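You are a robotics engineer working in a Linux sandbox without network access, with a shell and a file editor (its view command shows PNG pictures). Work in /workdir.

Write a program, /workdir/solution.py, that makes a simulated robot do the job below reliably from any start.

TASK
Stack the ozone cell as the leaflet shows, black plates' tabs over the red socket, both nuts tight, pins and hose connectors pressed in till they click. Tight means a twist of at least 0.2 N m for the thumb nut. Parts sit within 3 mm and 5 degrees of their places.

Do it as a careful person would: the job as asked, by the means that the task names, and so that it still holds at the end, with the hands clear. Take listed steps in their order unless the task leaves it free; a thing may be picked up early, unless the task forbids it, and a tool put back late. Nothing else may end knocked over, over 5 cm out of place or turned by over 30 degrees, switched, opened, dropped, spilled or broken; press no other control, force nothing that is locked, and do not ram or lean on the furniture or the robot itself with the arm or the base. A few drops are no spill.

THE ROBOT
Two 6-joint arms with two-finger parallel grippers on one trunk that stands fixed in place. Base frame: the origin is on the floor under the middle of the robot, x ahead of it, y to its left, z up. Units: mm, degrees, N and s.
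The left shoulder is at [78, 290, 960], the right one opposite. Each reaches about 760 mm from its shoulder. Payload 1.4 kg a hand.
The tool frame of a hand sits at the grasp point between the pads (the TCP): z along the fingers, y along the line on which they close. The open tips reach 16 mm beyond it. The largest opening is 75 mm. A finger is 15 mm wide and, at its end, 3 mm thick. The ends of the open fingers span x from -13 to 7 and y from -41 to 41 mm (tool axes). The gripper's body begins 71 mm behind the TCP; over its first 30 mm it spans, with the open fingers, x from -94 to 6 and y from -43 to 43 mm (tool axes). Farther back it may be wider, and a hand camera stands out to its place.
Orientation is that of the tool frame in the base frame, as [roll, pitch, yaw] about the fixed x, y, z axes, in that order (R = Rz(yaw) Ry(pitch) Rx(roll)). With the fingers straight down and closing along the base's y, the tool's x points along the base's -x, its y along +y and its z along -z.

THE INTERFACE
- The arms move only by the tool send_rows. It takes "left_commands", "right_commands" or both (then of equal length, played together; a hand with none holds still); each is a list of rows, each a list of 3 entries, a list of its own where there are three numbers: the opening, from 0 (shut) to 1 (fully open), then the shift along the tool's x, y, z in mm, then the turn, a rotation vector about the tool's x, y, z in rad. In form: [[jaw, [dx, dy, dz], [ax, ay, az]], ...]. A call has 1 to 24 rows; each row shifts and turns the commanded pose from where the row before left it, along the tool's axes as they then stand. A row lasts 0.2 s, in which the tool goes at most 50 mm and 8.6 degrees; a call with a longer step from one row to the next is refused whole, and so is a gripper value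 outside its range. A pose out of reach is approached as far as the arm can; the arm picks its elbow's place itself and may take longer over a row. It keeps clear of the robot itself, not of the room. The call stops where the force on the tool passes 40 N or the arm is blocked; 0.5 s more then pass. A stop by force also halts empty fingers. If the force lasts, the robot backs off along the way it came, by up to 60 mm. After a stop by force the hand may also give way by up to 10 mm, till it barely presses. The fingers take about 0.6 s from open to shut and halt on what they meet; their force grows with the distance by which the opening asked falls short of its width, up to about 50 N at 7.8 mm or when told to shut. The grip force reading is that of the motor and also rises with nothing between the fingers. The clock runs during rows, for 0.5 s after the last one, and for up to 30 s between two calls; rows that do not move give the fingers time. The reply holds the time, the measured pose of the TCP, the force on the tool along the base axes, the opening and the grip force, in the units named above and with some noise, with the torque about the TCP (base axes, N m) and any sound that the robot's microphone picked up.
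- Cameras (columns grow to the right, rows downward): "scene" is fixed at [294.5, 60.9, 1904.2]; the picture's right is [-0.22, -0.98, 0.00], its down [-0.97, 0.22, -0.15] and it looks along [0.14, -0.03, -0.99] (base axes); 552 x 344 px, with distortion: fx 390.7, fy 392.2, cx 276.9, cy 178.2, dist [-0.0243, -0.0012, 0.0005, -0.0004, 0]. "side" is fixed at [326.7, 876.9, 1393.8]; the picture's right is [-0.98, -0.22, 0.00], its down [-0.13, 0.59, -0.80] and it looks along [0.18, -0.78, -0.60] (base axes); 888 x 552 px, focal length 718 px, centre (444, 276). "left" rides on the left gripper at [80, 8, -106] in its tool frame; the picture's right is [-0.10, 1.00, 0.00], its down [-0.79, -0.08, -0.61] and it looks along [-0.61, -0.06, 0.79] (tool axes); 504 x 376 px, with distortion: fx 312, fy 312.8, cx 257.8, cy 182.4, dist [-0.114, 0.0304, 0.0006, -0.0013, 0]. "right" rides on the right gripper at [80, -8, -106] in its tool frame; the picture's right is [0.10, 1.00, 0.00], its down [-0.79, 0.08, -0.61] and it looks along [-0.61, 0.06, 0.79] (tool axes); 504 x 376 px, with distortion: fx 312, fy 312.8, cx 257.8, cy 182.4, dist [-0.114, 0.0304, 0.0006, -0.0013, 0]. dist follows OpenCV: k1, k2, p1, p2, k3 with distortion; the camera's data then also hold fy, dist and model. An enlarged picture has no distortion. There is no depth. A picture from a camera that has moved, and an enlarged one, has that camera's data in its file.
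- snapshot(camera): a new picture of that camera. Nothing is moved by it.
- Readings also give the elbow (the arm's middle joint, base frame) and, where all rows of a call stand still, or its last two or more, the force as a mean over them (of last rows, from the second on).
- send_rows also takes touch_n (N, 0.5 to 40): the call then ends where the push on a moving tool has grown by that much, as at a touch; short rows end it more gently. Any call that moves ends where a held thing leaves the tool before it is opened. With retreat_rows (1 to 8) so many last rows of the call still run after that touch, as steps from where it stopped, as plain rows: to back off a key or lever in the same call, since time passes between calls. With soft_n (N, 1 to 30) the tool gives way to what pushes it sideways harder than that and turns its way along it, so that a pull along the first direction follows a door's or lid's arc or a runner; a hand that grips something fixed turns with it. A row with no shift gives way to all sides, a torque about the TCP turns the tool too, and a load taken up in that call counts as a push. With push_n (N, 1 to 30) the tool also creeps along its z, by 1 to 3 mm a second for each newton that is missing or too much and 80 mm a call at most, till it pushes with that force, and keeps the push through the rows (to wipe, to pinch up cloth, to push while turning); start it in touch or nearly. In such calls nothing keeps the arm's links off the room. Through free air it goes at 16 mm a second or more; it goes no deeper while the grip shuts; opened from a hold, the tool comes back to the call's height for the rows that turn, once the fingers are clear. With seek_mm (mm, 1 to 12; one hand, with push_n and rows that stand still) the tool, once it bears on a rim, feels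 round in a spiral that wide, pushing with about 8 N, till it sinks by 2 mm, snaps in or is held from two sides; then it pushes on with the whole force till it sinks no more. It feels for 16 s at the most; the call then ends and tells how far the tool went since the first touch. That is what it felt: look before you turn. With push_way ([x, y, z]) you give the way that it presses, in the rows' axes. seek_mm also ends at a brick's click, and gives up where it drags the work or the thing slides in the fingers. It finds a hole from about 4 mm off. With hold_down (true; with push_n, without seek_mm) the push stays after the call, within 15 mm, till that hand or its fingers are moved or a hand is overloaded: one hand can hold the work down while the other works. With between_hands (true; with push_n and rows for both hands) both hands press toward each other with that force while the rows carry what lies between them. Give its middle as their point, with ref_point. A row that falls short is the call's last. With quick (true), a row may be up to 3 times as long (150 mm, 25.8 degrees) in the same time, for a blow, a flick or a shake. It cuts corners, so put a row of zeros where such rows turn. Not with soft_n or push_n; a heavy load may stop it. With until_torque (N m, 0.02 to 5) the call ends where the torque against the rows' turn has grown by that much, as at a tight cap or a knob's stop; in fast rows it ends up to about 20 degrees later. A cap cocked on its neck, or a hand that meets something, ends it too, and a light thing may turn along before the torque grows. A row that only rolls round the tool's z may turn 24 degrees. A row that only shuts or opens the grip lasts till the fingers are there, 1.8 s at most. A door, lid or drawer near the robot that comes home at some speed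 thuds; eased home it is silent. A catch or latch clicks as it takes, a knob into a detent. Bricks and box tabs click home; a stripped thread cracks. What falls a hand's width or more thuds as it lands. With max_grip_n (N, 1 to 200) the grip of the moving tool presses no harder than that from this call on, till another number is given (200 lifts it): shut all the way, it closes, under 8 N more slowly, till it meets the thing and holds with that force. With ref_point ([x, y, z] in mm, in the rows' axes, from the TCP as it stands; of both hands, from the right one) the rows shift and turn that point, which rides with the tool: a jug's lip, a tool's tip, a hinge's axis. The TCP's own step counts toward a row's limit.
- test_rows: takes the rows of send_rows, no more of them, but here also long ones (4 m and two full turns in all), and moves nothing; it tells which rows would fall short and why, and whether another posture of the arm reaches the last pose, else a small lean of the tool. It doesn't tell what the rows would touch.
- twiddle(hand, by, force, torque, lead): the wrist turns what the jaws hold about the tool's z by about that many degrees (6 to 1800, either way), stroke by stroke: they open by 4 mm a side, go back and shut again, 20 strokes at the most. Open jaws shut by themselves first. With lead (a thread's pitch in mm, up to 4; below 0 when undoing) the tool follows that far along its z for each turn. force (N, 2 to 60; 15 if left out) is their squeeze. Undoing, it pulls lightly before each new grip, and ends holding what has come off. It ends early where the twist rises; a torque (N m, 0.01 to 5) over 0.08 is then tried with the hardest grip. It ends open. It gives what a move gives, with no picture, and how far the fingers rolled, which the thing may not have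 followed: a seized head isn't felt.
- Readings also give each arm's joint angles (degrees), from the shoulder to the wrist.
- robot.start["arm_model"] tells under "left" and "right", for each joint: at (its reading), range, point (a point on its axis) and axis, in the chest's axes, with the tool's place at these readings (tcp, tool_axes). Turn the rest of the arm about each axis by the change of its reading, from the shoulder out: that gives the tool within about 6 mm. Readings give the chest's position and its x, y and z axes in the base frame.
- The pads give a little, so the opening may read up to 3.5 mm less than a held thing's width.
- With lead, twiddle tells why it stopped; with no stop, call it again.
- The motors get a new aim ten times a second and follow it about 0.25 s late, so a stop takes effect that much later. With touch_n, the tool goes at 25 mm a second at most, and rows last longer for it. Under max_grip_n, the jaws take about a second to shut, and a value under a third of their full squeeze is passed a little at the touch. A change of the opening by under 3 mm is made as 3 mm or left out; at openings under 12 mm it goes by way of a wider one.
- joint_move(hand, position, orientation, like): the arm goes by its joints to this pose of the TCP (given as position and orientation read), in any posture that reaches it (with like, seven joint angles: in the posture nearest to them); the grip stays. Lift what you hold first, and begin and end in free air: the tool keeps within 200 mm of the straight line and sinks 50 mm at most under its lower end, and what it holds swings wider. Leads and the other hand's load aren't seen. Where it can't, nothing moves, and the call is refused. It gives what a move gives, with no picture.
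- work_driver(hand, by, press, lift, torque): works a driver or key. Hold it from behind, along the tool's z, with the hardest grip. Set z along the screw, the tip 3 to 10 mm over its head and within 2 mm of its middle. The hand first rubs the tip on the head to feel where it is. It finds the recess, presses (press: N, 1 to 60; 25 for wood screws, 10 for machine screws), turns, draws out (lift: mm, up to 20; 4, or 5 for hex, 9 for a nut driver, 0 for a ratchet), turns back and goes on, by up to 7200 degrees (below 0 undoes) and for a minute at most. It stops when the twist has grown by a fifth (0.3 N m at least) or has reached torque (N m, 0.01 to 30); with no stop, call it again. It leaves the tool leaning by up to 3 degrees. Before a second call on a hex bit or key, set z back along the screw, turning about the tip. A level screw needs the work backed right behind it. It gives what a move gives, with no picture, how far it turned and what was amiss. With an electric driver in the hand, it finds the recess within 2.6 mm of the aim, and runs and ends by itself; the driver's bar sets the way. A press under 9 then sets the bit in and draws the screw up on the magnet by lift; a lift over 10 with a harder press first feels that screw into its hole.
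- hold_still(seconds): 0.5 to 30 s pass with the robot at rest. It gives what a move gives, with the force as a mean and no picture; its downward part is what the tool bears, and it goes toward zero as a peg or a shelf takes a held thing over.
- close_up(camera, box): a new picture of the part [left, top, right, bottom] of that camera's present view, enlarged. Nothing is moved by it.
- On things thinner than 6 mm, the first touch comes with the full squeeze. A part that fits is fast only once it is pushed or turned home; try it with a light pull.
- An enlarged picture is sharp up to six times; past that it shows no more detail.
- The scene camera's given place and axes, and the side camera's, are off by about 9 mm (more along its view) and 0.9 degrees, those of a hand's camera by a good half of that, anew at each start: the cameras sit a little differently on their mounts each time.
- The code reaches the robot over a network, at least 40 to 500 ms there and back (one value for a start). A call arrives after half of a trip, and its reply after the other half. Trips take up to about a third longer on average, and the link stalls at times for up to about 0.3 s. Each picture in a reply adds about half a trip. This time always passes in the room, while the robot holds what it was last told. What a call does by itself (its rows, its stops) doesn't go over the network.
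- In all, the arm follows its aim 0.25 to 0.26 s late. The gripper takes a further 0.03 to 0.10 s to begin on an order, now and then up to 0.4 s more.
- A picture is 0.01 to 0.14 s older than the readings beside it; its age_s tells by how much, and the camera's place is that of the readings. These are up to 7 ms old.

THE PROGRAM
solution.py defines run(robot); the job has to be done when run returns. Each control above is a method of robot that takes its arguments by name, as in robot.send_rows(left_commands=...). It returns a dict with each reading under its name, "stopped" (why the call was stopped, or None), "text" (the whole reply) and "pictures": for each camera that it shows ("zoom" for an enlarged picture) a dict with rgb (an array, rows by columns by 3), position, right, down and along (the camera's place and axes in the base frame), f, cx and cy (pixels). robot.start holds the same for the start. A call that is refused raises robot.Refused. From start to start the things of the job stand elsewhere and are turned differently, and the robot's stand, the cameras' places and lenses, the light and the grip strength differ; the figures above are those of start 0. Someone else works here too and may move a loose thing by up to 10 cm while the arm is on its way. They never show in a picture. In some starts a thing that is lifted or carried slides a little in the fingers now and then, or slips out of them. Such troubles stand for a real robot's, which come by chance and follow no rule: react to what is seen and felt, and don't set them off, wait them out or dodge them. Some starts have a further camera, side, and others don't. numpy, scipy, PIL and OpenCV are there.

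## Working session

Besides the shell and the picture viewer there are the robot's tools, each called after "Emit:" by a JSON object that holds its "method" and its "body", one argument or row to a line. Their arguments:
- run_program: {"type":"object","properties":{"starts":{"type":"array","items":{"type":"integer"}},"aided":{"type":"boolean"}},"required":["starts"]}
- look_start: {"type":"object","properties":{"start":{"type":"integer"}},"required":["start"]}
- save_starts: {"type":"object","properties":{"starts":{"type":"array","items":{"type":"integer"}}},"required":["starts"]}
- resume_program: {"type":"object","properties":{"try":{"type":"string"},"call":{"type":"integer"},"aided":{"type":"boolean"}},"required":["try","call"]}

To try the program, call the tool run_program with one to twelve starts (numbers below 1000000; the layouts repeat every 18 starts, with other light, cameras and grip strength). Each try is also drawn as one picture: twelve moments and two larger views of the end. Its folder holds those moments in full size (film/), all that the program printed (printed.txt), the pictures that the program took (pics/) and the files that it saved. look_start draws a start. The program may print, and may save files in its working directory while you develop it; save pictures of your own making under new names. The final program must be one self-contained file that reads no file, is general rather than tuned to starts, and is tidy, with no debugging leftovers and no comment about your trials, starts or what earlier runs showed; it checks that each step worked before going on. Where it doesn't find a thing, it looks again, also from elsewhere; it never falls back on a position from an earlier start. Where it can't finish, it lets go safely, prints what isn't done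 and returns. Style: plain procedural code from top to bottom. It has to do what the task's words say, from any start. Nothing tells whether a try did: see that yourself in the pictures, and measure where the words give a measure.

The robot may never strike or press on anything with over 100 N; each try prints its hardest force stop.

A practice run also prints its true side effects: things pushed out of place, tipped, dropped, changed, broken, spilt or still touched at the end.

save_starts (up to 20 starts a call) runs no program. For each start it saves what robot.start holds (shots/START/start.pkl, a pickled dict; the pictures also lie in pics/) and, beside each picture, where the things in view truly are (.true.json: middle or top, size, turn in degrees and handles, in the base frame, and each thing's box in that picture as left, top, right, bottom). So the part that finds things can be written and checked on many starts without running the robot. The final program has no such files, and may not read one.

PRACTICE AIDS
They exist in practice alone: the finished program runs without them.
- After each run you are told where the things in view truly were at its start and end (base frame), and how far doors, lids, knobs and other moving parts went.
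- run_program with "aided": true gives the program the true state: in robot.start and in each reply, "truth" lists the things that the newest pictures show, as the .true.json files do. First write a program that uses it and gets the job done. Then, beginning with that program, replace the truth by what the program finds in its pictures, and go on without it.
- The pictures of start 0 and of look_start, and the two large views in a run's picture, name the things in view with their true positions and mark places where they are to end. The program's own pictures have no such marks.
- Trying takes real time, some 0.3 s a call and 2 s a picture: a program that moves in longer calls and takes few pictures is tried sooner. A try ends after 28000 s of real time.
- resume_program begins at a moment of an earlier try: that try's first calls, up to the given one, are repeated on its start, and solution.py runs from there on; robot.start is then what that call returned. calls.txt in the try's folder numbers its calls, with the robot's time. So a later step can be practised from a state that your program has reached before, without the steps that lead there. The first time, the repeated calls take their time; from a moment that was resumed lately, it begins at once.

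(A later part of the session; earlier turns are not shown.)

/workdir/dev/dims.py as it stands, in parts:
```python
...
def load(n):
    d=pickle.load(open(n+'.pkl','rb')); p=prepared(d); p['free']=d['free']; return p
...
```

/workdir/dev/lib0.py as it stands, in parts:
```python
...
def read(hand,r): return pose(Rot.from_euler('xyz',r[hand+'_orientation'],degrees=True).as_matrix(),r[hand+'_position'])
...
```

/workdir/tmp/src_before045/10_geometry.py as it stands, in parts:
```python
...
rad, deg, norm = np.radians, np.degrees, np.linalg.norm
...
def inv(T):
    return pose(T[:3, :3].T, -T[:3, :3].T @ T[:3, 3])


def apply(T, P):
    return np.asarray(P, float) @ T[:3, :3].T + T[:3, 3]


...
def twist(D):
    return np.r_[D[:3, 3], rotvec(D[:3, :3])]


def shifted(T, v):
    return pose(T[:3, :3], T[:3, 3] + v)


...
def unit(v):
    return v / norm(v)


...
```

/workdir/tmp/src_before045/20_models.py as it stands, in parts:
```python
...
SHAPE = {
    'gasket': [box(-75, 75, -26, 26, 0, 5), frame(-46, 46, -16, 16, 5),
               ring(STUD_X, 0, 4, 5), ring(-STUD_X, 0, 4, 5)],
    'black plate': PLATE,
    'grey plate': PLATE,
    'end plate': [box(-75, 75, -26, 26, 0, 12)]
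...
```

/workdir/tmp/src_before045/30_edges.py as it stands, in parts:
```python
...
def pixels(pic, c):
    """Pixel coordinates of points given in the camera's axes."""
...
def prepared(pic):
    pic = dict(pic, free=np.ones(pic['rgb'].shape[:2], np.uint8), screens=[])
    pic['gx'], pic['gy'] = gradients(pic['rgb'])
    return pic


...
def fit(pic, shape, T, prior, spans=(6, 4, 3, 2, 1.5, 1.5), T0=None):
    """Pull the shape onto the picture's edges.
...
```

```bash
cd /workdir && cat dev/L.py dev/c2.py; cat src/30_edges.py; sed -n 1,146p src/20_models.py
```

```text
import glob
for _f in sorted(glob.glob('/workdir/src/*.py'))+['/workdir/dev/debug.py']: exec(compile(open(_f).read(),_f,'exec'))
exec(open('/workdir/dev/L.py').read())
import re,os
R=[];Mt=[]
for f in sorted(glob.glob('runs/04[02]_start*/log.txt')):
    rr=[];mm=[]
    for l in open(f):
        m=re.match(r'(\d+) (inspect|look) connector \(([\d.]+).*<(p\d+)>',l)
        if not m or float(m.group(3))<0.5: continue
        d=pickle.load(open(f'{os.path.dirname(f)}/{m.group(4)}.pkl','rb'))
        T=min([T for k,T in d['things'] if k=='connector'],key=lambda T:norm(pixels(d,apply(T,[0,0,23]))-[252,188]))
        c=sample(d['rgb'],pixels(d,apply(T,circle(0,0,6.8,24,4)[0]))[None])[0]+1.; r=g=1; b=np.percentile(c[:,2]/c[:,0],75); rr.append(b/max(r,1)); b<2.1*r and print("   ",f[5:16],l.strip()[:110],r,g,b)
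        c=d['rgb'][d['free']>0].astype(float); mm.append(np.percentile(c[:,2]/(c[:,0]+1),60))
    if rr: print(f[5:16],'conn %.2f..%.2f'%(min(rr),max(rr)),'mat %.2f'%max(mm),len(rr))
# ---------------------------------------------------------------- fitting shapes to pictures

def given_pose(pic):
    return pose(np.array([pic['right'], pic['down'], pic['along']]).T, pic['position'])


def pixels(pic, c):
    """Pixel coordinates of points given in the camera's axes."""
    x = c[..., :2] / np.maximum(c[..., 2:], 1e-3)
    if 'dist' in pic:
        k1, k2, p1, p2, k3 = pic['dist']
        a, b = np.clip(x[..., 0], -3, 3), np.clip(x[..., 1], -3, 3)
        r2 = a * a + b * b
        g = 1 + np.minimum(r2, 2) * (k1 + np.minimum(r2, 2) * (k2 + np.minimum(r2, 2) * k3))
        x = np.stack([a * g + 2 * p1 * a * b + p2 * (r2 + 2 * a * a),
                      b * g + p1 * (r2 + 2 * b * b) + 2 * p2 * a * b], -1)
    return x * [pic['f'], pic.get('fy', pic['f'])] + [pic['cx'] - 0.5, pic['cy'] - 0.5]


def sample(image, uv):
    uv = uv.astype(np.float32)
    return cv2.remap(image, uv[..., 0], uv[..., 1], cv2.INTER_LINEAR)


def gradients(rgb, blur=0.8):
    im = cv2.GaussianBlur(16 * np.sqrt(rgb.astype(np.float32) + 8), (0, 0), blur)
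    return cv2.Sobel(im, cv2.CV_32F, 1, 0, scale=1 / 8), cv2.Sobel(im, cv2.CV_32F, 0, 1, scale=1 / 8)


def prepared(pic):
    pic = dict(pic, free=np.ones(pic['rgb'].shape[:2], np.uint8), screens=[])
    pic['gx'], pic['gy'] = gradients(pic['rgb'])
    return pic


def edge_points(pic, shape, T, spacing=4):
    """The shape's unhidden edge points at pose T in the camera, with their pixels and normals."""
    step = max(0.4, spacing * norm(T[:3, 3]) / pic['f'])
    P, t = outline(shape, inv(T)[:3, 3], step)
    c = apply(T, P)
    uv = pixels(pic, c)
    d = pixels(pic, c + 0.1 * t @ T[:3, :3].T) - uv
    n = np.c_[d[:, 1], -d[:, 0]] / (norm(d, axis=1, keepdims=True) + 1e-9)
    h, w = pic['free'].shape
    m = (c[:, 2] > 20) & (uv > 2).all(1) & (uv[:, 0] < w - 3) & (uv[:, 1] < h - 3)
    m[m] = pic['free'][uv[m, 1].round().astype(int), uv[m, 0].round().astype(int)] > 0
    for other, U in pic['screens']:
        m &= ~hidden(other, inv(U)[:3, 3], apply(inv(U), c), grow=1.0)
    return P[m], uv[m], n[m]


def nearest_edges(pic, uv, n, span):
    """Offset along each normal to the likeliest edge within span pixels, and its weight."""
    s = np.arange(-span - 1, span + 1.01, 0.5)
    X = uv[:, None] + s[None, :, None] * n[:, None]
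    gx, gy = sample(pic['gx'], X), sample(pic['gy'], X)
    a, b = n[:, 0, None, None], n[:, 1, None, None]
    g = norm(gx * a + gy * b, axis=2)
    mid = g[:, 1:-1]
    peak = (mid >= g[:, :-2]) & (mid > g[:, 2:]) & (mid > 2) & (g > 1.5 * norm(gx * b - gy * a, axis=2))[:, 1:-1]
    score = peak * np.sqrt(mid) * np.exp(-0.5 * (s[1:-1] / (0.6 * span)) ** 2)
    i, j = np.arange(len(uv)), score.argmax(1) + 1
    before, top, after = g[i, j - 1], g[i, j], g[i, j + 1]
    offset = s[j] + 0.25 * np.clip((before - after) / np.minimum(before - 2 * top + after, -1e-6), -1, 1)
    return offset, np.where(score.max(1) > 0, np.minimum(1, top / 8), 0)


def fit(pic, shape, T, prior, spans=(6, 4, 3, 2, 1.5, 1.5), T0=None):
    """Pull the shape onto the picture's edges.

    prior holds standard deviations (or an information matrix) about T0 in the shape's axes.
    Gives the pose, the share of edge points that match, their number and the information.
    """
    T0 = T if T0 is None else T0
    W = prior if np.ndim(prior) == 2 else np.diag(1 / np.square(prior))
    for span in spans:
        P, uv, n = edge_points(pic, shape, T)
        if len(P) < 8:
            return T, 0.0, 0, np.zeros((6, 6))
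        offset, weight = nearest_edges(pic, uv, n, span)
        goal = (uv * n).sum(1) + offset
        for _ in range(3):
            u = (pixels(pic, apply(T, P)) * n).sum(1)
            J = np.array([((pixels(pic, apply(nudged(T, e), P)) * n).sum(1) - u) / e.sum()
                          for e in np.diag([0.01] * 3 + [1e-4] * 3)]).T
            r = goal - u
            w = weight / (1 + (r / (0.3 * span)) ** 2) ** 2
            H = (J.T * w) @ J
            T = nudged(T, np.linalg.solve(H + W, (J.T * w) @ r - W @ twist(inv(T0) @ T)))
    return T, float(((np.abs(r) < 1) & (weight > 0.25)).mean()), len(P), H


def edge_maps(gx, gy, free, blur):
    """For eight directions, how clearly an edge of that direction runs near each pixel."""
    maps = []
    for a in np.arange(8) * np.pi / 8:
        g = norm(gx * np.cos(a) + gy * np.sin(a), axis=2) - norm(gy * np.cos(a) - gx * np.sin(a), axis=2)
        g = np.maximum(g - 0.5, 0)
        g = cv2.dilate((g / (g + 5) * free).astype(np.float32), np.ones((2 * blur - 1, 2 * blur - 1), np.uint8))
        maps.append(cv2.GaussianBlur(g, (0, 0), 0.6 * blur))
    return np.array(maps)


def search(pic, shape, T, shift, turn=0, blur=2, axes=(0, 1), about=2):
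    """Slide the shape along two of its axes and turn it about one; gives the pose that fits best."""
    if ('maps', blur) not in pic:
        pic['maps', blur] = edge_maps(pic['gx'], pic['gy'], pic['free'], blur)
    maps = pic['maps', blur]
    h, w = maps.shape[1:]
    step = 1.3 * blur * norm(T[:3, 3]) / pic['f']
    lines = [np.arange(-(s // step), s // step + 1) * step for s in np.broadcast_to(shift, 2)]
    G = np.zeros((len(lines[0]) * len(lines[1]), 3))
    G[:, axes] = np.array(np.meshgrid(*lines)).reshape(2, -1).T
    best = (T, 0.0)
    for a in np.arange(-turn, turn + 0.1, 2.0):
        R = rotm(np.eye(3)[about] * rad(a))
        P, uv, n = edge_points(pic, shape, T @ pose(R), 7)
        if len(P) < 8:
            continue
        way = np.round(np.arctan2(n[:, 1], n[:, 0]) * 8 / np.pi).astype(int) % 8
        U = pixels(pic, apply(T @ pose(R), P)[None] + (G @ T[:3, :3].T)[:, None]).round().astype(int)
        score = maps[way[None], U[..., 1].clip(0, h - 1), U[..., 0].clip(0, w - 1)].mean(1)
        if score.max() > best[1]:
            best = (T @ pose(R, G[score.argmax()]), score.max())
    return best


def fit_mount(pic, mount, width):
    """Where the hand's camera truly sits, from the outline of the open fingers."""
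    shape = [('line', *finger(FINGER[[a, b]], side, width)) for side in (-1, 1) for a, b in FINGER_EDGES]
    T0 = inv(mount)
    best = (0.0, mount)
    for depth in sorted(range(-27, 28, 3), key=abs):
        along = pose(p=shifted(T0, [0, 0, depth])[:3, 3])
        turned = [('line', T0[:3, :3] @ s[1], T0[:3, :3] @ s[2]) for s in shape]
        U = search(pic, turned, along, 20)[0] @ pose(T0[:3, :3])
        U, share, _, _ = fit(pic, shape, U, [8, 8, 8, 0.004, 0.004, 0.004], T0=T0)
        if share > best[0]:
            best = (share, inv(U))
        if share > 0.75:
            break
    return best[1], best[0]
# ---------------------------------------------------------------- shapes of the parts

def box(x0, x1, y0, y1, z0, z1, foot=True):
    return 'box', np.array([x0, y0, z0], float), np.array([x1, y1, z1], float), foot


def rod(x, r, z0, z1, foot=True, top=None):
    return 'rod', x, 0.0, r, z0, z1, foot, r if top is None else top


def ring(x, y, r, z):
    return 'ring', x, y, r, z


def frame(x0, x1, y0, y1, z):
    return 'frame', x0, x1, y0, y1, z


FLAT = ('gasket', 'black plate', 'grey plate', 'end plate')
PINS = ('red pin', 'black pin')
PLUGS = PINS + ('connector',)
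THICK = dict(zip(FLAT, (5.0, 2.0, 2.0, 12.0)))
STUD_X, SOCKET_X, PORT_X = 62.0, 98.5, 20.0
FEET, BED_Z, STUD_Z, SOCKET_Z = 4.0, 24.0, 94.5, 22.0

PLATE = ([box(-75, 75, -26, 26, 0, 2), box(74, 109, -12, 12, 0, 2), ring(SOCKET_X, 0, 5, 2)]
         + [ring(x, 0, 4, 2) for x in (-STUD_X, STUD_X)]
         + [ring(x, y, 3, 2) for x in (-36, -12, 12, 36) for y in (-8, 8)])
PIN = [rod(0, 1.8, 0, 2.5, top=3), rod(0, 3, 2.5, 58, False), rod(0, 6, 58, 59.5, top=7.5), rod(0, 7.5, 59.5, 80, False),
       rod(0, 7.5, 80, 82, False, 5.5)]
SHAPE = {
    'gasket': [box(-75, 75, -26, 26, 0, 5), frame(-46, 46, -16, 16, 5),
               ring(STUD_X, 0, 4, 5), ring(-STUD_X, 0, 4, 5)],
    'black plate': PLATE,
    'grey plate': PLATE,
    'end plate': [box(-75, 75, -26, 26, 0, 12)]
    + [s for k in (-1, 1) for s in (ring(k * STUD_X, 0, 4, 12), rod(k * PORT_X, 9, 12, 18),
                                    ring(k * PORT_X, 0, 4.3, 18))],
    'base': [box(-119.4, 119.4, -49.7, 49.7, 0, 10), box(-75, 75, -26, 26, 10, BED_Z)]
    + [s for k in (-1, 1) for s in (rod(k * STUD_X, 3, BED_Z, 77), rod(k * STUD_X, 3, 77, 93, False),
                                    rod(k * STUD_X, 3, 93, STUD_Z, False, 2), rod(k * SOCKET_X, 10, 10, SOCKET_Z),
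                                    ring(k * SOCKET_X, 0, 3.2, SOCKET_Z),
                                    frame(k * SOCKET_X - 18, k * SOCKET_X + 18, 29, 43, 10.2))],
    'bush': [rod(0, 8.8, 0, 9.9), ring(0, 0, 3.6, 10)],
    'nut': [rod(0, 8, 0, 5.2), rod(0, 13, 5.2, 15.3), rod(0, 13, 15.3, 16, False, 12.4), ring(0, 0, 3.2, 16)],
    'red pin': PIN,
    'black pin': PIN,
    'connector': [rod(0, 3, 0, 1.3, top=4), rod(0, 4, 1.3, 14, False), rod(0, 7, 14, 15, top=8), rod(0, 8, 15, 31, False),
                  rod(0, 8, 31, 32, False, 7), rod(0, 5, 32, 37.2, False), rod(0, 5.6, 37.2, 42.3, top=4.6),
                  rod(0, 5.6, 42.3, 47.5, top=4.6), ring(0, 0, 3, 47.5)],
    'stack': [box(-75, 75, -26, 26, 0, 75), box(-109, 109, -12, 12, 0, 52)],
    'holder': [box(-100, 100, -22.5, 22.5, 0, 35)],
    'rack': [box(-59, 59, -156, 156, 0, 5), box(-59, -49, -156, 156, 5, 17), box(49, 59, -156, 156, 5, 17)],
    'small rack': [box(-59, 59, -32, 32, 0, 5), box(-59, -49, -32, 32, 5, 17), box(49, 59, -32, 32, 5, 17)],
}

# Corners of a finger: x, thickness outward from the pad, z.
FINGER = np.array([[6, 0, 16], [7.4, 1.9, 14.6], [8.3, 6.4, -13.5], [7.6, 24.9, -55],
                   [-8.7, 0, 16.8], [-36.3, 0, -30]])
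FINGER_EDGES = [(0, 1), (1, 2), (2, 3), (0, 4), (4, 5)]


def finger(points, side, width):
    return np.asarray(points, float) * [1, side, 1] + [0, side * width / 2, 0]


def segment(a, b, step):
    a, b = np.array(a, float), np.array(b, float)
    n = max(1, int(norm(b - a) / step))
    return a + np.outer((np.arange(n) + 0.5) / n, b - a), np.tile(unit(b - a), (n, 1))


def circle(x, y, r, z, step):
    n = max(12, int(3 * np.pi * r / step))
    a = np.arange(n) * 2 * np.pi / n
    return (np.c_[x + r * np.cos(a), y + r * np.sin(a), np.full(n, z)],
            np.c_[-np.sin(a), np.cos(a), np.zeros(n)])


def hidden(shape, eye, P, grow=-0.3):
    """Which of the points P lie behind the shape's solids as seen from the eye."""
    d = P - eye
    d = np.where(np.abs(d) < 1e-9, 1e-9, d)
    end = 1 - 0.6 / norm(d, axis=1)
    out = np.zeros(len(P), bool)
    for s in shape:
        if s[0] == 'part':
            back = inv(s[2])
            out |= hidden(s[1], apply(back, eye), apply(back, P), grow)
            continue
        if s[0] == 'box':
            a, b = (s[1] - grow - eye) / d, (s[2] + grow - eye) / d
            t0, t1 = np.minimum(a, b).max(1), np.maximum(a, b).min(1)
        elif s[0] == 'rod':
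            o = eye[:2] - s[1:3]
            A, B = (d[:, :2] ** 2).sum(1), d[:, :2] @ o
            root = np.sqrt(np.maximum(B * B - A * (o @ o - (min(s[3], s[7]) + grow) ** 2), 0))
            a, b = (s[4] - grow - eye[2]) / d[:, 2], (s[5] + grow - eye[2]) / d[:, 2]
            t0 = np.maximum((-B - root) / A, np.minimum(a, b))
            t1 = np.minimum((-B + root) / A, np.maximum(a, b))
        else:
            continue
        out |= (t0 < t1) & (t0 < end) & (t1 > 0)
    return out


def outline(shape, eye, step):
    """Points and tangents along those edges of a shape that the eye sees."""
    E = []
    for s in shape:
        if s[0] == 'part':
            P, t = outline(s[1], apply(inv(s[2]), eye), step)
            E.append((apply(s[2], P), t @ s[2][:3, :3].T))
        elif s[0] == 'line':
            E.append(segment(s[1], s[2], step))
        elif s[0] == 'ring':
            E.append(circle(*s[1:], step))
        elif s[0] == 'frame':
            _, x0, x1, y0, y1, z = s
            c = [(x0, y0, z), (x1, y0, z), (x1, y1, z), (x0, y1, z)]
            E += [segment(c[i - 1], c[i], step) for i in range(4)]
        elif s[0] == 'box':
            (x0, y0, z0), (x1, y1, z1) = s[1], s[2]
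            c = [(x0, y0), (x1, y0), (x1, y1), (x0, y1)]
            faces = [eye[1] < y0, eye[0] > x1, eye[1] > y1, eye[0] < x0]
            for i in range(4):
                a, b = c[i], c[(i + 1) % 4]
                E.append(segment((*a, z1), (*b, z1), step))
                if faces[i] and s[3]:
                    E.append(segment((*a, z0), (*b, z0), step))
                if (faces[i] or faces[i - 1]) and z1 - z0 > 6:
                    E.append(segment((*a, z0), (*a, z1), step))
        else:
            _, x, y, r0, z0, z1, foot, r1 = s
            for r, z, cap in [(r1, z1, eye[2] > z1)] + [(r0, z0, eye[2] < z0)] * foot:
                P, t = circle(x, y, r, z, step)
                m = cap | (((eye[:2] - P[:, :2]) * (P[:, :2] - [x, y])).sum(1) > 0)
                E.append((P[m], t[m]))
            o = eye[:2] - [x, y]
            graze = (r0 + (r1 - r0) * (eye[2] - z0) / (z1 - z0)) / max(norm(o), 1e-6)
            if abs(graze) < 0.95:
                for a in np.arctan2(o[1], o[0]) + np.array([1, -1]) * np.arccos(graze):
                    E.append(segment([x, y, z0] + r0 * heading(a), [x, y, z1] + r1 * heading(a), step))
    P, t = (np.concatenate(a) for a in zip(*E))
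    m = ~hidden(shape, eye, P)
    return P[m], t[m]
```

View /workdir/runs/045_start76/p1052.jpg

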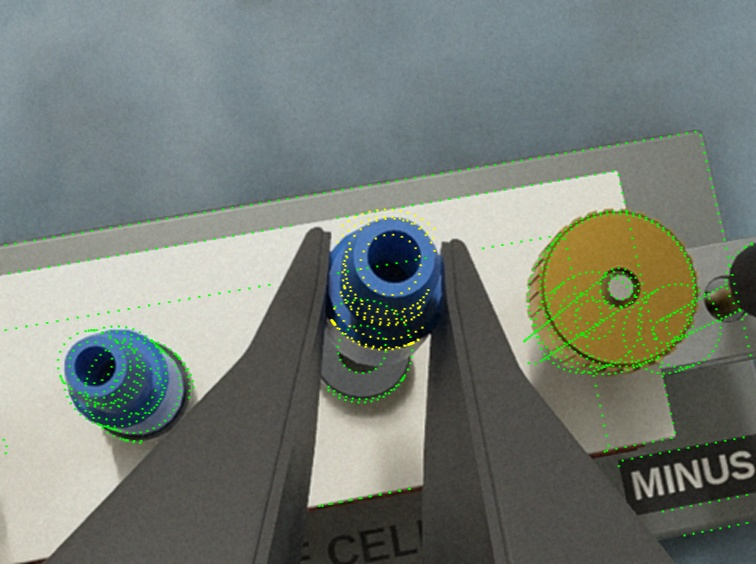

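View /workdir/runs/045_start76/p1039.jpg

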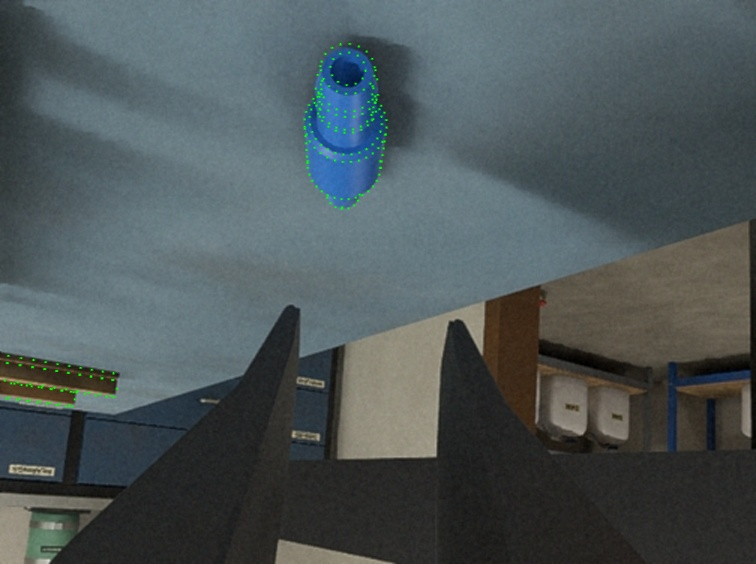

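```bash
cd /workdir && cat dev/i1.py; cat src/60_planning.py
```

```text
# offline replay of inspect on saved pictures
exec(open('/workdir/dev/L.py').read())
import re,os,sys
rng=np.random.default_rng(0); tiles=[]
cases=[('runs/042_start55','p077'),('runs/042_start55','p784'),('runs/042_start67','p105'),('runs/042_start61','p1039'),('runs/042_start66','p1170'),('runs/042_start66','p1081'),('runs/042_start67','p1004'),('runs/042_start61','p904')]
use=jaws=travel=joints_for=observe_all=lambda *a,**k:None
viewpoints=lambda *a:[np.eye(4)]
LOG=[]
def dbg(*a,**k): LOG.append(' '.join(map(fmt,a)))
for run,name in cases:
  for mode in ('inspect','wide'):
    d=pickle.load(open(f'{run}/{name}.pkl','rb')); C=d['C']; free=d['free']; pic=prepared(d); pic['free']=free
    S.clear(); S.update(x=np.zeros(0),P=np.zeros((0,0)),ease=0); new_slot(np.ones(21)*1e-3); THINGS.clear(); ARM.update(left={'slot':6},right={'slot':6})
    camera_of=lambda p:(C,np.zeros((6,len(S['x'])))); photo=lambda *a:pic
    for k,T in d['things']: add_thing(k,C@T,1)
    t=min(things('connector'),key=lambda t:norm(pixels(pic,apply(inv(C),middle_of('connector',t['T'])))-[252,188]))
    t0=time.time()
    if mode=='inspect': r=inspect(t); print(run[5:],name,r,LOG[-1],'%.1fs'%(time.time()-t0))
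    else: r=search_wide(pic,t); print('      wide',r,t['T'][:3,3],'%.1fs'%(time.time()-t0))
    pic['screens']=[]; im=draw(pic,[(t['shape'],inv(C)@t['T'],(0,255,0))],1); cv2.putText(im,run[5:]+name+mode+' %.2f'%r,(5,15),0,.5,(0,255,255)); tiles.append(cv2.resize(im,None,fx=.7,fy=.7,interpolation=cv2.INTER_AREA))
cv2.imwrite('tmp/a.png',np.vstack([np.hstack(tiles[i:i+4]) for i in range(0,len(tiles),4)]))
# ---------------------------------------------------------------- room for the hand

def solid_points(s, step=None):
    """The corners of a box or rod; with a step, points all over it."""
    if s[0] == 'box':
        axes = [np.linspace(a, b, 2 + (int((b - a) / step) if step else 0)) for a, b in zip(s[1], s[2])]
        P = np.array(np.meshgrid(*axes)).reshape(3, -1).T
        return P[((P == s[1]) | (P == s[2])).any(1)]
    if s[0] == 'rod':
        heights = np.linspace(s[4], s[5], 2 + (int((s[5] - s[4]) / step) if step else 0))
        return np.concatenate([circle(*s[1:4], z, step or 8)[0] for z in heights])
    return np.zeros((0, 3))


def points_of(shape, step=10):
    return np.concatenate([solid_points(s, step) for s in shape])


def map_cells(P):
    return (P[..., :2] - CORNER) / CELL


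def height_maps(but=None, built=False):
    """Height of whatever stands on the table, four times over, widened more and more; if built, with the whole stack."""
    heights = np.full(CELLS, TABLE, np.float32)
    if 'easel' in S:
        B = things('base')[0]['T']
        inside = cv2.fillConvexPoly(np.zeros(CELLS, np.uint8), map_cells(apply(B, S['easel']))[:, ::-1].astype(np.int32), 1)
        behind = S['easel'][:, 1].max() - apply(inv(B), level_grid(TABLE)[inside > 0])[:, 1]
        heights[inside > 0] = TABLE + 8 + 1.3 * behind
    solids = [apply(t['T'], solid_points(s)) for t in THINGS if t is not but and t['state'] in ('loose', 'standing', 'set')
              for s in t['shape'] if s[0] in ('box', 'rod')]
    solids += [apply(base_pose(), solid_points(s)) for s in SHAPE['stack'] if built]
    for P in sorted(solids, key=lambda P: P[:, 2].max()):
        cv2.fillConvexPoly(heights, cv2.convexHull(map_cells(P)[:, ::-1].round().astype(np.int32)), float(P[:, 2].max()))
    return np.array([cv2.dilate(heights, cv2.getStructuringElement(cv2.MORPH_ELLIPSE, (n, n))) for n in (3, 7, 11, 19)])


def height_under(maps, level, P):
    cells = map_cells(P).round().astype(int)
    return maps[level, cells[..., 0].clip(0, CELLS[0] - 1), cells[..., 1].clip(0, CELLS[1] - 1)]


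# The corners of a pad, its tip first; and the finger behind the tip in slices: z, rear x and thickness.
PAD = np.array([[6, 0, 16], [-8.7, 0, 16.8], [-42, 0, -40], [8, 0, -40]])
SLICES = [(8, -14, 3.5), (0, -19, 4.5), (-7, -23, 5.5), (-14, -27, 6.5), (-23, -32, 11),
          (-32, -38, 15), (-42, -48, 19), (-52, -66, 24), (-62, -90, 25)]


def hand_points(hand, opening, shut=None):
    """Points over the hand, in the tool's axes, and which of them are fingertips."""
    F = np.array([[x, t, z] for z, rear, thick in SLICES for t in (0, thick)
                  for x in np.linspace(rear, 7, 2 + int((7 - rear) / 11))]
                 + [[x, t, z - t / 2] for x, _, z in np.linspace(*PAD[:2], 3) for t in (0, 2.5)])
    fingers = [finger(F, side, opening) for side in (-1, 1)]
    if shut is not None:
        fingers += [finger(F[F[:, 2] > -10], side, shut) for side in (-1, 1)]
    camera = apply(pose(ry(-0.657), (80, 8 * SIDE[hand], -106)), points_of([box(-11, 11, -12, 12, -22, 0)], 14))
    body = points_of([box(-94, 6, -43, 43, -101, -71), box(0, 78, -6, 6, -121, -110), rod(-44, 36, -200, -110)], 14)
    P = np.concatenate(fingers + [camera, body])
    return P, P[:, 2] > -20


def headroom(maps, Ts, P, tips):
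    """How far points could sink from each pose: keeping just clear, and keeping well clear."""
    out = []
    for some in np.array_split(Ts.astype(np.float32), len(Ts) // 100 + 1):
        W = P.astype(np.float32) @ some[:, :3, :3].transpose(0, 2, 1) + some[:, None, :3, 3]
        out.append([(W[..., 2] - height_under(maps, np.where(tips, *levels), W) - np.where(tips, 0, above)).min(1)
                    for levels, above in (((0, 2), 4), ((1, 3), 10))])
    return np.concatenate(out, axis=1)


def off_body(Ts):
    """How far balls round the camera, the gripper and the wrist stay from the robot's own stand and trunk."""
    x, y, z = np.moveaxis(Ts[..., :3, :] @ np.array([[80, 0, -106, 1], [-42, 0, -52, 1], [20, 0, -244, 1]]).T, -2, 0)
    gap = np.minimum(np.hypot(np.maximum(x - 173, 0), np.maximum(z - 864, 0)), np.maximum(x - 80, 0))
    return (np.hypot(gap, np.maximum(np.abs(y) - 330, 0)) - [10, 62, 87]).min(-1)


def strain(hand, Ts):
    """What it costs the arm to take these poses; infinite where it cannot with some play left."""
    q = true_joints(hand, Ts)
    spare = deg(np.minimum(q - JOINT_LOW, JOINT_HIGH - q))
    spare[..., 0] = np.minimum(deg(q[..., 0]) * SIDE[hand] + 75, spare[..., 0])
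    spare[..., 2] = np.minimum(deg(q[..., 2]) - 30, spare[..., 2])
    cost = (np.maximum([12, 12, 22, 12, 14, 14] - spare, 0) ** 2 / 6).sum(-1)
    cost = cost + np.maximum(240 - norm((Ts[..., :3, 3] - shoulder(hand))[..., :2], axis=-1), 0)
    gap = off_body(Ts)
    return np.where((spare.min(-1) > 5) & (gap > 10), cost + 3 * np.maximum(30 - gap, 0), np.inf)


# ---------------------------------------------------------------- ways to hold the parts

def pad_point(lean, height):
    """The middle of a leaning pad, so high over its lowest corner."""
    P = PAD @ ry(-lean).T
    level = P[:, 2].max() - height
    cuts = [a + (b - a) * (level - a[2]) / (b[2] - a[2]) for a, b in zip(P, np.roll(P, 1, 0))
            if (a[2] - level) * (b[2] - level) < 0]
    return ry(lean) @ np.mean(cuts, axis=0)


def grip(at, turn, lean, cant, across, height, cost, gap=6.5, frame=np.eye(4), pad=None):
    """A grip across a part: the fingers touch it at the point at, so high over their tips.

    With a positive lean the camera's side of the hand is the lower one. Angles are in degrees.
    """
    R = rz(rad(turn)) @ rx(rad(cant)) @ np.diag([-1.0, 1.0, -1.0]) @ ry(rad(-lean))
    pad = pad_point(rad(lean), height + across / 2 * np.tan(rad(abs(cant)))) if pad is None else pad
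    G = pose(R, at - R @ pad)
    lowest = min(apply(G, finger(PAD[:2], side, across))[:, 2].min() for side in (-1, 1))
    return {'G': frame @ G, 'across': across, 'opening': across + 2 * gap, 'below': max(-lowest, 0), 'cost': cost, 'rough': False}


LEANS = range(-35, 56, 5)
LEVEL = pose(ry(-np.pi / 2))


def lean_cost(lean):
    return abs(lean) / 2 + 3 * max(lean - 40, 0)


def good_grips(kind):
    """Grips that hold a part well enough to fit it."""
    out = []
    if kind in FLAT[1:3]:
        out += [grip([x, 0, 1], turn, lean, cant, 52, 6, lean_cost(lean) + abs(x - 6) / 4 + 3 * abs(cant))
                for turn in (0, 180) for lean in LEANS for x in (-36, -18, 0, 18, 36) for cant in (-5, 0, 5)]
        out += [grip([0, 0, 1], turn, lean, 0, 52, 0.7, 60 + 4 * abs(lean - 3)) for turn in (0, 180) for lean in range(-15, 16, 5)]
    if kind == 'gasket':
        out += [grip([x, y, 2.5], 0, lean, cant, 10, height, lean_cost(lean) + abs(x) / 4 + 3 * abs(cant) + 15 * (height < 3))
                for x in (-24, -12, 0, 12, 24) for y in (-21, 21) for lean in LEANS for cant in (-5, 0, 5)
                for height in (2.2, 6.5)]
    if kind == 'end plate':
        out += [grip([x, 0, 6], 0, lean, cant, 52, 5.7, lean_cost(lean) + abs(x) / 4 + 4 * abs(cant))
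                for lean in LEANS for x in (-36, -18, 0, 18, 36) for cant in (-5, 0, 5)]
        out += [grip([0, 0, 15.5], 90, lean, 0, 58, 3.2, 40 + lean_cost(lean)) for lean in LEANS]
    for gap, extra in ((7, 0), (4, 15)):
        if kind == 'bush':
            out += [grip([0, 0, 6], 0, lean, 0, 18, 5.5, lean_cost(lean) + extra, gap) for lean in LEANS]
        if kind == 'nut':
            out += [grip([0, 0, 11], 0, lean, 0, 26, 8, lean_cost(lean) + extra, gap) for lean in LEANS]
        if kind.endswith('pin'):
            out += [grip([0, 0, 72], 0, lean, 0, 15, 0, 1.5 * abs(lean - 8) + extra, gap, pad=np.array([-2, 0, 6]))
                    for lean in range(-75, 76, 5)]
            out += [grip([70, 0, 0], turn, lean, 0, 15, 6.2, 120 + abs(45 - abs(lean)) + extra, gap, LEVEL)
                    for turn in (0, 180) for lean in LEANS]
        if kind == 'connector':
            out += [grip([24, 0, 0], turn, lean, 0, 16, height, abs(45 - abs(lean)) + extra + 6 * (6.7 - height), gap, LEVEL)
                    for turn in (0, 180) for lean in LEANS for height in (6.7, 4.5, 3)]
        if kind == 'standing connector':
            out += [grip([0, 0, 42], 0, lean, 0, 12.8, 6.5, 1.5 * abs(lean - 3) + extra, gap) for lean in LEANS]
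    return out


def rough_grips(kind):
    """Grips that only do to take a part out of an awkward place and lay it down elsewhere."""
    out = []
    if kind == 'gasket':
        out += [grip([x, y, 2.5], 90, lean, cant, 29, height, 20 + lean_cost(lean) + 2 * abs(cant) + 15 * (height < 3) + 2 * abs(y), 5)
                for x in (-60.5, 60.5) for y in (-7, 0, 7) for lean in LEANS for cant in (-10, -5, 0, 5, 10) for height in (2.2, 6.5)]
        out += [grip([x, y, 2.5], 0, lean, cant, 10, 3.5, 90 + lean_cost(lean) + abs(x) / 4 + abs(cant), 5)
                for x in (-20, 0, 20) for y in (-21, 21) for lean in range(-30, 31, 15) for cant in (-45, -35, -25, 25, 35, 45)]
    if kind in ('nut', 'bush'):
        at, across = (11, 26) if kind == 'nut' else (6, 18)
        out += [grip([0, 0, at], 0, lean, cant, across, height, 30 + lean_cost(lean) + abs(cant) - 5 * height, 5.5)
                for lean in LEANS[8:] for cant in (-16, -8, 0, 8, 16) for height in (1.5, 4)]
    if kind == 'connector':
        out += [grip([23.75, y, 0], 90, lean, cant, 47.5, height, 30 + lean_cost(lean) + 3 * (abs(cant) + abs(y)) + 4 * (6 - height), 6, LEVEL)
                for lean in LEANS for cant in (-6, 0, 6) for y in (-3, 0, 3) for height in (6, 3.5)]
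        out += [grip([x, 0, 0], turn, lean, 0, across, height, 40 + lean_cost(lean) + 4 * (6 - height), gap, LEVEL)
                for x, across in ((6, 8), (42, 10.5)) for turn in (0, 180) for lean in LEANS[::2] for height in (6, 3) for gap in (3.5, 6)]
    return [dict(g, rough=True) for g in out]


def grips_for(kind):
    if ('grips', kind) not in S:
        S['grips', kind] = good_grips(kind) + rough_grips(kind)
    return S['grips', kind]


def turns_of(kind):
    """The turns about its z axis that leave a part the same."""
    count = {'gasket': 2, 'end plate': 2, 'black plate': 1, 'grey plate': 1, 'base': 1}.get(kind, 24)
    return np.array([pose(rz(2 * np.pi * k / count)) for k in range(count)])


def rate(hand, kind, grips, spot, maps, taking):
    """For each grip: the cost of taking the part from a spot or leaving it there, the best grip pose, and the drop."""
    G = turns_of(kind)[None] @ np.array([g['G'] for g in grips])[:, None]
    Ts = spot['T'] @ G
    slope = deg(np.arcsin(np.abs(Ts[..., 2, 1]).clip(0, 1)))
    cost = strain(hand, Ts) + (0 if kind in FLAT else np.where(slope < 32, slope, np.inf))
    Ts[..., 2, 3] += spot['rise']
    cost = np.maximum(cost, strain(hand, Ts))
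    Ts[..., 2, 3] -= spot['rise']
    if 'host' in spot:
        # With its side of the hand low, the camera sees a part edge-on and can't tell how far off it is.
        lean = deg(np.arcsin(-Ts[..., 2, 0].clip(-1, 1)))
        cost = cost + (8 * np.maximum(lean - 30, 0) if kind in ('nut', 'bush') else 1.5 * np.maximum(lean - 40, 0))
    drop = np.zeros(cost.shape)
    sizes = np.array([(g['opening'], g['across']) for g in grips])
    for size in np.unique(sizes, axis=0):
        m = (sizes == size).all(1)[:, None] & np.isfinite(cost)
        if m.any():
            narrow, wide = headroom(maps, Ts[m], *hand_points(hand, *size))
            drop[m] = np.maximum(-narrow, 0)
            cost[m] += np.clip(-wide - drop[m], 0, 8) * 2
    if not taking and spot['solid']:
        drop = np.maximum(drop, np.array([g['below'] for g in grips])[:, None])
    free = 0.8 if taking else spot['slack']
    most = free + S['ease'] + ((0.4 if kind in FLAT else 1.7) if taking else 3.0 * (kind in PLUGS))
    cost = np.where(drop <= most, cost + 30 * np.maximum(drop - free, 0) + 1.5 * np.maximum(drop - 6, 0), np.inf)
    i, j = np.arange(len(grips)), cost.argmin(1)
    return cost[i, j], G[i, j], drop[i, j]


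# ---------------------------------------------------------------- planning how a part gets to its place

RELAY_COST = 70.0


def spot_at(T, rise=15.0, slack=10.0, solid=False, cost=0.0):
    """A place for a part: how far it is lifted off, how far it may drop onto it, and whether that has a full floor."""
    return {'T': T, 'rise': rise, 'slack': slack, 'solid': solid, 'cost': cost}


def lying(kind):
    """How a part lies on the table, with its middle over the origin."""
    if kind in PINS:
        return pose(ry(np.pi / 2 - 0.078), (-50, 0, 2.9))
    return pose(ry(np.pi / 2), (-21.5, 0, 8)) if kind == 'connector' else np.eye(4)


def spare_spots(thing, maps):
    """Free places where a part can be laid down to be taken anew."""
    kind, spots = thing['kind'], []
    P = points_of(thing['shape'], 8)
    if kind in FLAT:
        for rack in things('rack', 'small rack'):
            for y in np.arange(-124.5, 125, 41.5) if rack['kind'] == 'rack' else [0]:
                spots += [spot_at(rack['T'] @ flat(0, y, 17, turn)) for turn in (0, np.pi)[:3 - len(turns_of(kind))]]
    lie = lying(kind)
    turns = rad(np.arange(0, {'bush': 1, 'nut': 1, 'gasket': 180, 'end plate': 180}.get(kind, 360), 30))
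    B = base_pose()
    for x in range(-495, 496, 45):
        for y in range(-160, 241, 40):
            p = apply(B, [x, y, 0])
            if cv2.pointPolygonTest(S['mat'], (x, y), True) > (85 if kind in FLAT else 50):
                spots += [spot_at(flat(p[0], p[1], TABLE, yaw_of(B) + turn) @ lie, cost=10) for turn in turns]
    spots = [s for s in spots if height_under(maps, 3, apply(s['T'], P)).max() < apply(s['T'], P)[:, 2].min() + 1.5]
    room = cv2.distanceTransform((maps[0] <= TABLE).astype(np.uint8), cv2.DIST_L2, 3)[None] * CELL
    for spot in spots * (kind not in FLAT):
        spot['cost'] += max(45 - height_under(room, 0, apply(spot['T'], P)).min(), 0)
    return spots


def reachable(hand, spot):
    return 150 < reach_to(hand, spot['T'][:3, 3]) < 780


def failures(thing, hand, g):
    """How often a move with much the same grip has gone wrong for this part."""
    return sum(m['hand'] == hand and m['grip']['across'] == g['across'] and m['grip']['G'][2, :3] @ g['G'][2, :3] > 0.98
               for m in thing['failed'] if 'grip' in m)


def plan(thing, goal, T=None, most=2, away=None):
    """The cheapest way to bring a part to the goal, laying it down on the way if need be: cost and first move.

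    With away, a point, the part is to be laid down in any case, well off that point.
    """
    kind, maps = thing['kind'], height_maps(thing)
    grips = grips_for(kind)
    own = np.array([[g['cost'] + 50 * max(failures(thing, hand, g) - 1, 0) for g in grips] for hand in SIDE])
    T = thing['T'] if T is None else T
    start = spot_at(raised(T, max(TABLE - apply(T, points_of(thing['shape']))[:, 2].min(), 0)), 40 if kind in PINS else 12)

    def rated(spot, taking, among, maps=maps):
        cost, G, drop = np.full((2, len(grips)), np.inf), np.zeros((2, len(grips), 4, 4)), np.zeros((2, len(grips)))
        for k, hand in enumerate(SIDE):
            i = np.flatnonzero(among[k])
            if len(i) and reachable(hand, spot):
                cost[k, i], G[k, i], drop[k, i] = rate(hand, kind, [grips[n] for n in i], spot, maps, taking)
        return cost, G, drop

    def move(spot, there, after):
        total = take[0] + there[0] + own + spot['cost'] + after
        k, i = np.unravel_index(total.argmin(), total.shape)
        return total[k, i], {'hand': list(SIDE)[k], 'grip': dict(grips[i], G=take[1][k, i]), 'spot': spot,
                             'turned': there[1][k, i], 'drop': there[2][k, i], 'final': spot is goal}

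    def cheapest(cost, count):
        return np.isfinite(cost) & (cost <= np.sort(cost, axis=1)[:, [min(count, len(grips) - 1)]])

    everything = np.ones((2, len(grips)), bool)
    take, leave = rated(start, True, everything), rated(goal, False, everything & [not g['rough'] for g in grips])
    best = move(goal, leave, 0.0 if away is None else np.inf)
    if best[0] < RELAY_COST + 30 or most == 0 or thing['T'][2, 2] > 0.7 and kind in PLUGS or np.isinf(take[0]).all() or np.isinf(leave[0]).all():
        return best
    spots = spare_spots(thing, maps)
    for spot in spots * (away is not None):
        spot['cost'] += max(250 - norm(spot['T'][:3, 3] - away), 0)
    first = [rated(s, False, cheapest(take[0] + own, 80)) for s in spots]
    later = height_maps(thing, away is not None)
    last = np.array([(rated(s, True, cheapest(leave[0] + own, 80), later)[0] + leave[0] + own).min() for s in spots])
    best = min([best] + [move(s, there, RELAY_COST + rest) for s, there, rest in zip(spots, first, last)], key=lambda m: m[0])
    if np.isfinite(best[0]) or most == 1:
        return best
    ends = [n for n in np.argsort(last)[:30] if np.isfinite(last[n])]
    onward = np.min([rated(spots[n], False, everything)[0] + last[n] for n in ends] + [own * everything + np.inf], axis=0)
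    costs = [move(s, there, 0.0)[0] for s, there in zip(spots, first)]
    return min([best] + [move(spots[n], first[n], 2 * RELAY_COST + (rated(spots[n], True, everything)[0] + own + onward).min())
                         for n in np.argsort(costs)[:60]], key=lambda m: m[0])


def plan_drag(thing, way, distance):
    """How fingertips hook behind a flat part to draw it so far along the level direction way: cost and move."""
    T, best = thing['T'], (np.inf, None)
    P = points_of(thing['shape'], 8)
    around, without = height_maps(), height_maps(thing)
    if any((height_under(without, 1, apply(T, P) + way * d) > T[2, 3] + 1.5).any() for d in np.arange(10, distance + 9, 8)):
        return best
    edge = apply(T, [6 * (thing['kind'] in FLAT[1:3]), 0, 0]) - way * 26
    yaw = np.arctan2(-way[1], -way[0])
    for hand in SIDE:
        styles = [(lean, 0, 0, opening) for lean in range(0, 51, 5) for opening in (66, 40)]
        styles += [(lean, aside, roll, 0) for lean in range(30, 66, 5) for aside in (-30, -15, 0, 15, 30) for roll in (-90, 90)]
        for lean, aside, roll, opening in styles:
            R = downward(yaw + rad(aside + roll), rad(lean), yaw + rad(aside))
            points, tips = hand_points(hand, opening)
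            low = points[tips] @ R.T
            floor = low[:, 2].min()
            deep = min(6.0, T[2, 3] - TABLE - 0.9)
            touching = low[low[:, 2] < floor + deep + P[:, 2].max() + 2]
            start = pose(R, edge - way * (8 + (touching @ way).max()) - UP * (floor + deep))
            poses = np.array([shifted(start, way * d) for d in np.linspace(0, distance + 8, 8)])
            cost = strain(hand, poses).max() + lean / 2 + 40 * (opening == 0) + 10 * (opening < 50) + abs(aside)
            if cost < best[0] and headroom(without, poses, points, tips)[0].min() > -0.5 \
                    and headroom(around, poses[:1], points, tips)[0].min() > -0.5:
                best = (cost, {'hand': hand, 'hook': inv(T) @ start, 'opening': opening, 'shift': way * distance})
    return best


def best_move(thing, goal):
    """As plan, but a flat part that lies too far out may be drawn nearer first."""
    best = plan(thing, goal, most=1)
    if best[0] > 60 and thing['kind'] in FLAT:
        T = thing['T']
        rack = [r for r in things('rack') if (np.abs((inv(r['T']) @ T)[:2, 3]) < [40, 170]).all() and T[2, 3] > TABLE + 10]
        way = rack[0]['T'][:3, 1] if rack else T[:3, 1]
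        way = way * np.sign(way @ (np.array([60, 0, 0]) - T[:3, 3]))
        if rack or T[2, 3] < TABLE + 5:
            for distance in (42, 83, 125, 166, 249):
                if rack and abs(apply(inv(rack[0]['T']), T[:3, 3] + way * distance)[1]) > 135:
                    break
                cost, move = plan_drag(thing, way, distance)
                if cost + 40 < best[0]:
                    total = cost + 40 + distance / 10 + plan(thing, goal, shifted(T, way * distance), most=1)[0]
                    best = min(best, (total, move), key=lambda m: m[0])
    return best if np.isfinite(best[0]) else plan(thing, goal)


def goal_of(kind, slot=0, level=0.0):
    """Where a part is to end: slot is +1 on the red socket's side and -1 on the other."""
    host = things('base')[0]
    B = host['T']
    if kind in FLAT:
        spot = spot_at(B @ flat(0, 0, level, np.pi * (kind == 'grey plate')), STUD_Z + 10 - level, min(32, 69 - level), True)
    elif kind == 'bush':
        spot = spot_at(B @ flat(slot * STUD_X, 0, level), STUD_Z + 10 - level, 10)
    elif kind == 'nut':
        spot = spot_at(B @ flat(slot * STUD_X, 0, 82), 26, 0.5)
    elif kind == 'connector':
        host = (things('end plate', state='set') + [host])[0]
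        top = raised(B, level - 12) if host['kind'] == 'base' else host['T']
        spot = spot_at(top @ flat(slot * PORT_X * np.sign(top[:3, 0] @ B[:3, 0]), 0, 10), 36, 0.5)
    else:
        spot = spot_at(B @ flat(slot * SOCKET_X, 0, SOCKET_Z - 4), 60, 0.5)
    return {**spot, 'host': host, 'on host': inv(host['T']) @ spot['T']}
```

```bash
cd /workdir && cat > dev/c3.py <<'E'
exec(open('/workdir/dev/L.py').read())
import sys
for run,name in [('runs/045_start76','p1039'),('runs/045_start76','p1052'),('runs/045_start76','p1099')]:
    d=pickle.load(open(f'{run}/{name}.pkl','rb')); free=d['free']; pic=prepared(d); pic['free']=free
    T=min([T for k,T in d['things'] if k=='connector'],key=lambda T:norm(pixels(d,apply(T,[0,0,23]))-[252,150]))
    print(name,'dist',norm(T[:3,3]),'angle',deg(np.arccos(abs(unit(apply(T,[0,0,23]))@T[:3,2]))))
    sight=unit(apply(T,[0,0,35]))
    for s in (-12,-8,-4,0,4,8,12,16):
        U0=shifted(T,sight*s)
        U,share,count,H=fit(pic,SHAPE['connector'],U0,[5,5,5,0.1,0.1,0.01],spans=(9,6,4,3,2,1.5,1.5))
        U2,share2,count2,H=fit(pic,SHAPE['connector'],U0,[5,5,5,0.1,0.1,0.01],spans=(4,3,2,1.5,1.5))
        print(s,'%.2f'%share,count,twist(inv(T)@U)*[1,1,1,57,57,57],'| %.2f'%share2,twist(inv(T)@U2)*[1,1,1,57,57,57])
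E
python3 dev/c3.py
```

```text
p1039 dist 166.23511884091062 angle 29.478603439342965
-12 0.56 262 [ 0.7  0.  -1.   0.  -0.3  0. ] | 0.30 [-7.2 -0.  11.9  0.4 -0.9 -0. ]
-8 0.57 260 [ 0.9  0.1 -1.3  0.  -0.3  0. ] | 0.45 [-1.3 -0.2  3.5 -0.2 -0.7  0. ]
-4 0.58 260 [ 1.   0.1 -1.6  0.  -0.2  0. ] | 0.57 [ 1.   0.1 -1.6  0.  -0.2  0. ]
0 0.58 261 [ 1.1  0.1 -2.   0.  -0.1  0. ] | 0.58 [ 1.1  0.1 -1.9  0.  -0.1  0. ]
4 0.59 261 [ 1.2  0.1 -2.1  0.  -0.1  0. ] | 0.59 [ 1.2  0.1 -2.1  0.  -0.1  0. ]
8 0.60 261 [ 1.3  0.1 -2.4  0.  -0.   0. ] | 0.60 [ 1.3  0.1 -2.5  0.  -0.  -0. ]
12 0.62 261 [ 1.6  0.1 -3.   0.   0.1  0. ] | 0.58 [ 2.2  0.3 -4.7  0.1  0.6  0. ]
16 0.62 262 [ 1.9  0.2 -3.9  0.   0.4  0. ] | 0.43 [ 8.6 -1.2 -9.1 -1.7 -3.3 -0. ]
p1052 dist 148.42537667214089 angle 4.650291552839072
-12 0.42 212 [ 1.1 -0.2  7.7 -0.3 -2.6  0. ] | 0.27 [-1.2  0.2 11.8  0.1  0.3 -0. ]
-8 0.44 275 [ 0.2 -0.   4.4 -0.2 -0.9 -0. ] | 0.43 [ 0.3 -0.   6.6 -0.1 -1.1 -0. ]
-4 0.52 316 [ 0.2 -0.2  1.5 -0.5 -0.7 -0. ] | 0.54 [ 0.2 -0.   3.8 -0.2 -0.7 -0. ]
0 0.53 316 [ 0.1 -0.2  1.5 -0.5 -0.5  0. ] | 0.53 [ 0.  -0.1  1.3 -0.4 -0.3  0. ]
4 0.52 316 [ 0.1 -0.2  1.3 -0.5 -0.4  0. ] | 0.53 [ 0.  -0.1  0.7 -0.4 -0.2 -0. ]
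8 0.51 320 [ 0.  -0.1  0.1 -0.5 -0.2 -0. ] | 0.26 [ 0.8 -1.5 -3.4 -1.8 -0.8  0. ]
12 0.32 292 [  0.5  -1.6 -10.2  -1.5  -0.2  -0. ] | 0.37 [  1.8  -0.3 -14.   -0.   -1.1   0. ]
16 0.33 293 [  0.5  -1.5 -10.7  -1.2   0.1  -0. ] | 0.37 [  1.8  -0.3 -14.3  -0.1  -1.   -0. ]
p1099 dist 146.9776611808813 angle 4.159817132813055
-12 0.38 265 [-1.4  0.1  8.6  0.3  0.3  0. ] | 0.31 [-1.5 -0.2  9.7 -0.2  1.   0. ]
-8 0.42 262 [ 0.3  0.2  4.6  0.4 -0.9  0. ] | 0.33 [-0.  -0.8  6.5 -1.  -0.8  0. ]
-4 0.44 262 [ 0.1  0.2  2.7  0.3 -0.3  0. ] | 0.43 [ 0.1  0.1  2.9  0.3 -0.4 -0. ]
0 0.52 306 [-0.  -0.   0.1 -0.  -0.   0. ] | 0.52 [-0.  -0.   0.2 -0.  -0.   0. ]
4 0.53 307 [-0.  -0.   0.1 -0.  -0.   0. ] | 0.52 [-0.   0.1 -0.1  0.1  0.1  0. ]
8 0.50 313 [ 0.  -0.1 -1.6 -0.1 -0.   0. ] | 0.52 [-0.1  0.1 -1.9  0.   0.3 -0. ]
12 0.50 311 [ 0.1 -0.3 -6.9 -0.6 -0.2 -0. ] | 0.30 [  1.8   0.  -13.1  -0.   -1.5   0. ]
16 0.34 280 [  0.9  -2.1 -12.3  -2.5  -0.4   0. ] | 0.26 [  1.7   0.  -16.2   0.2  -0.8   0. ]
```

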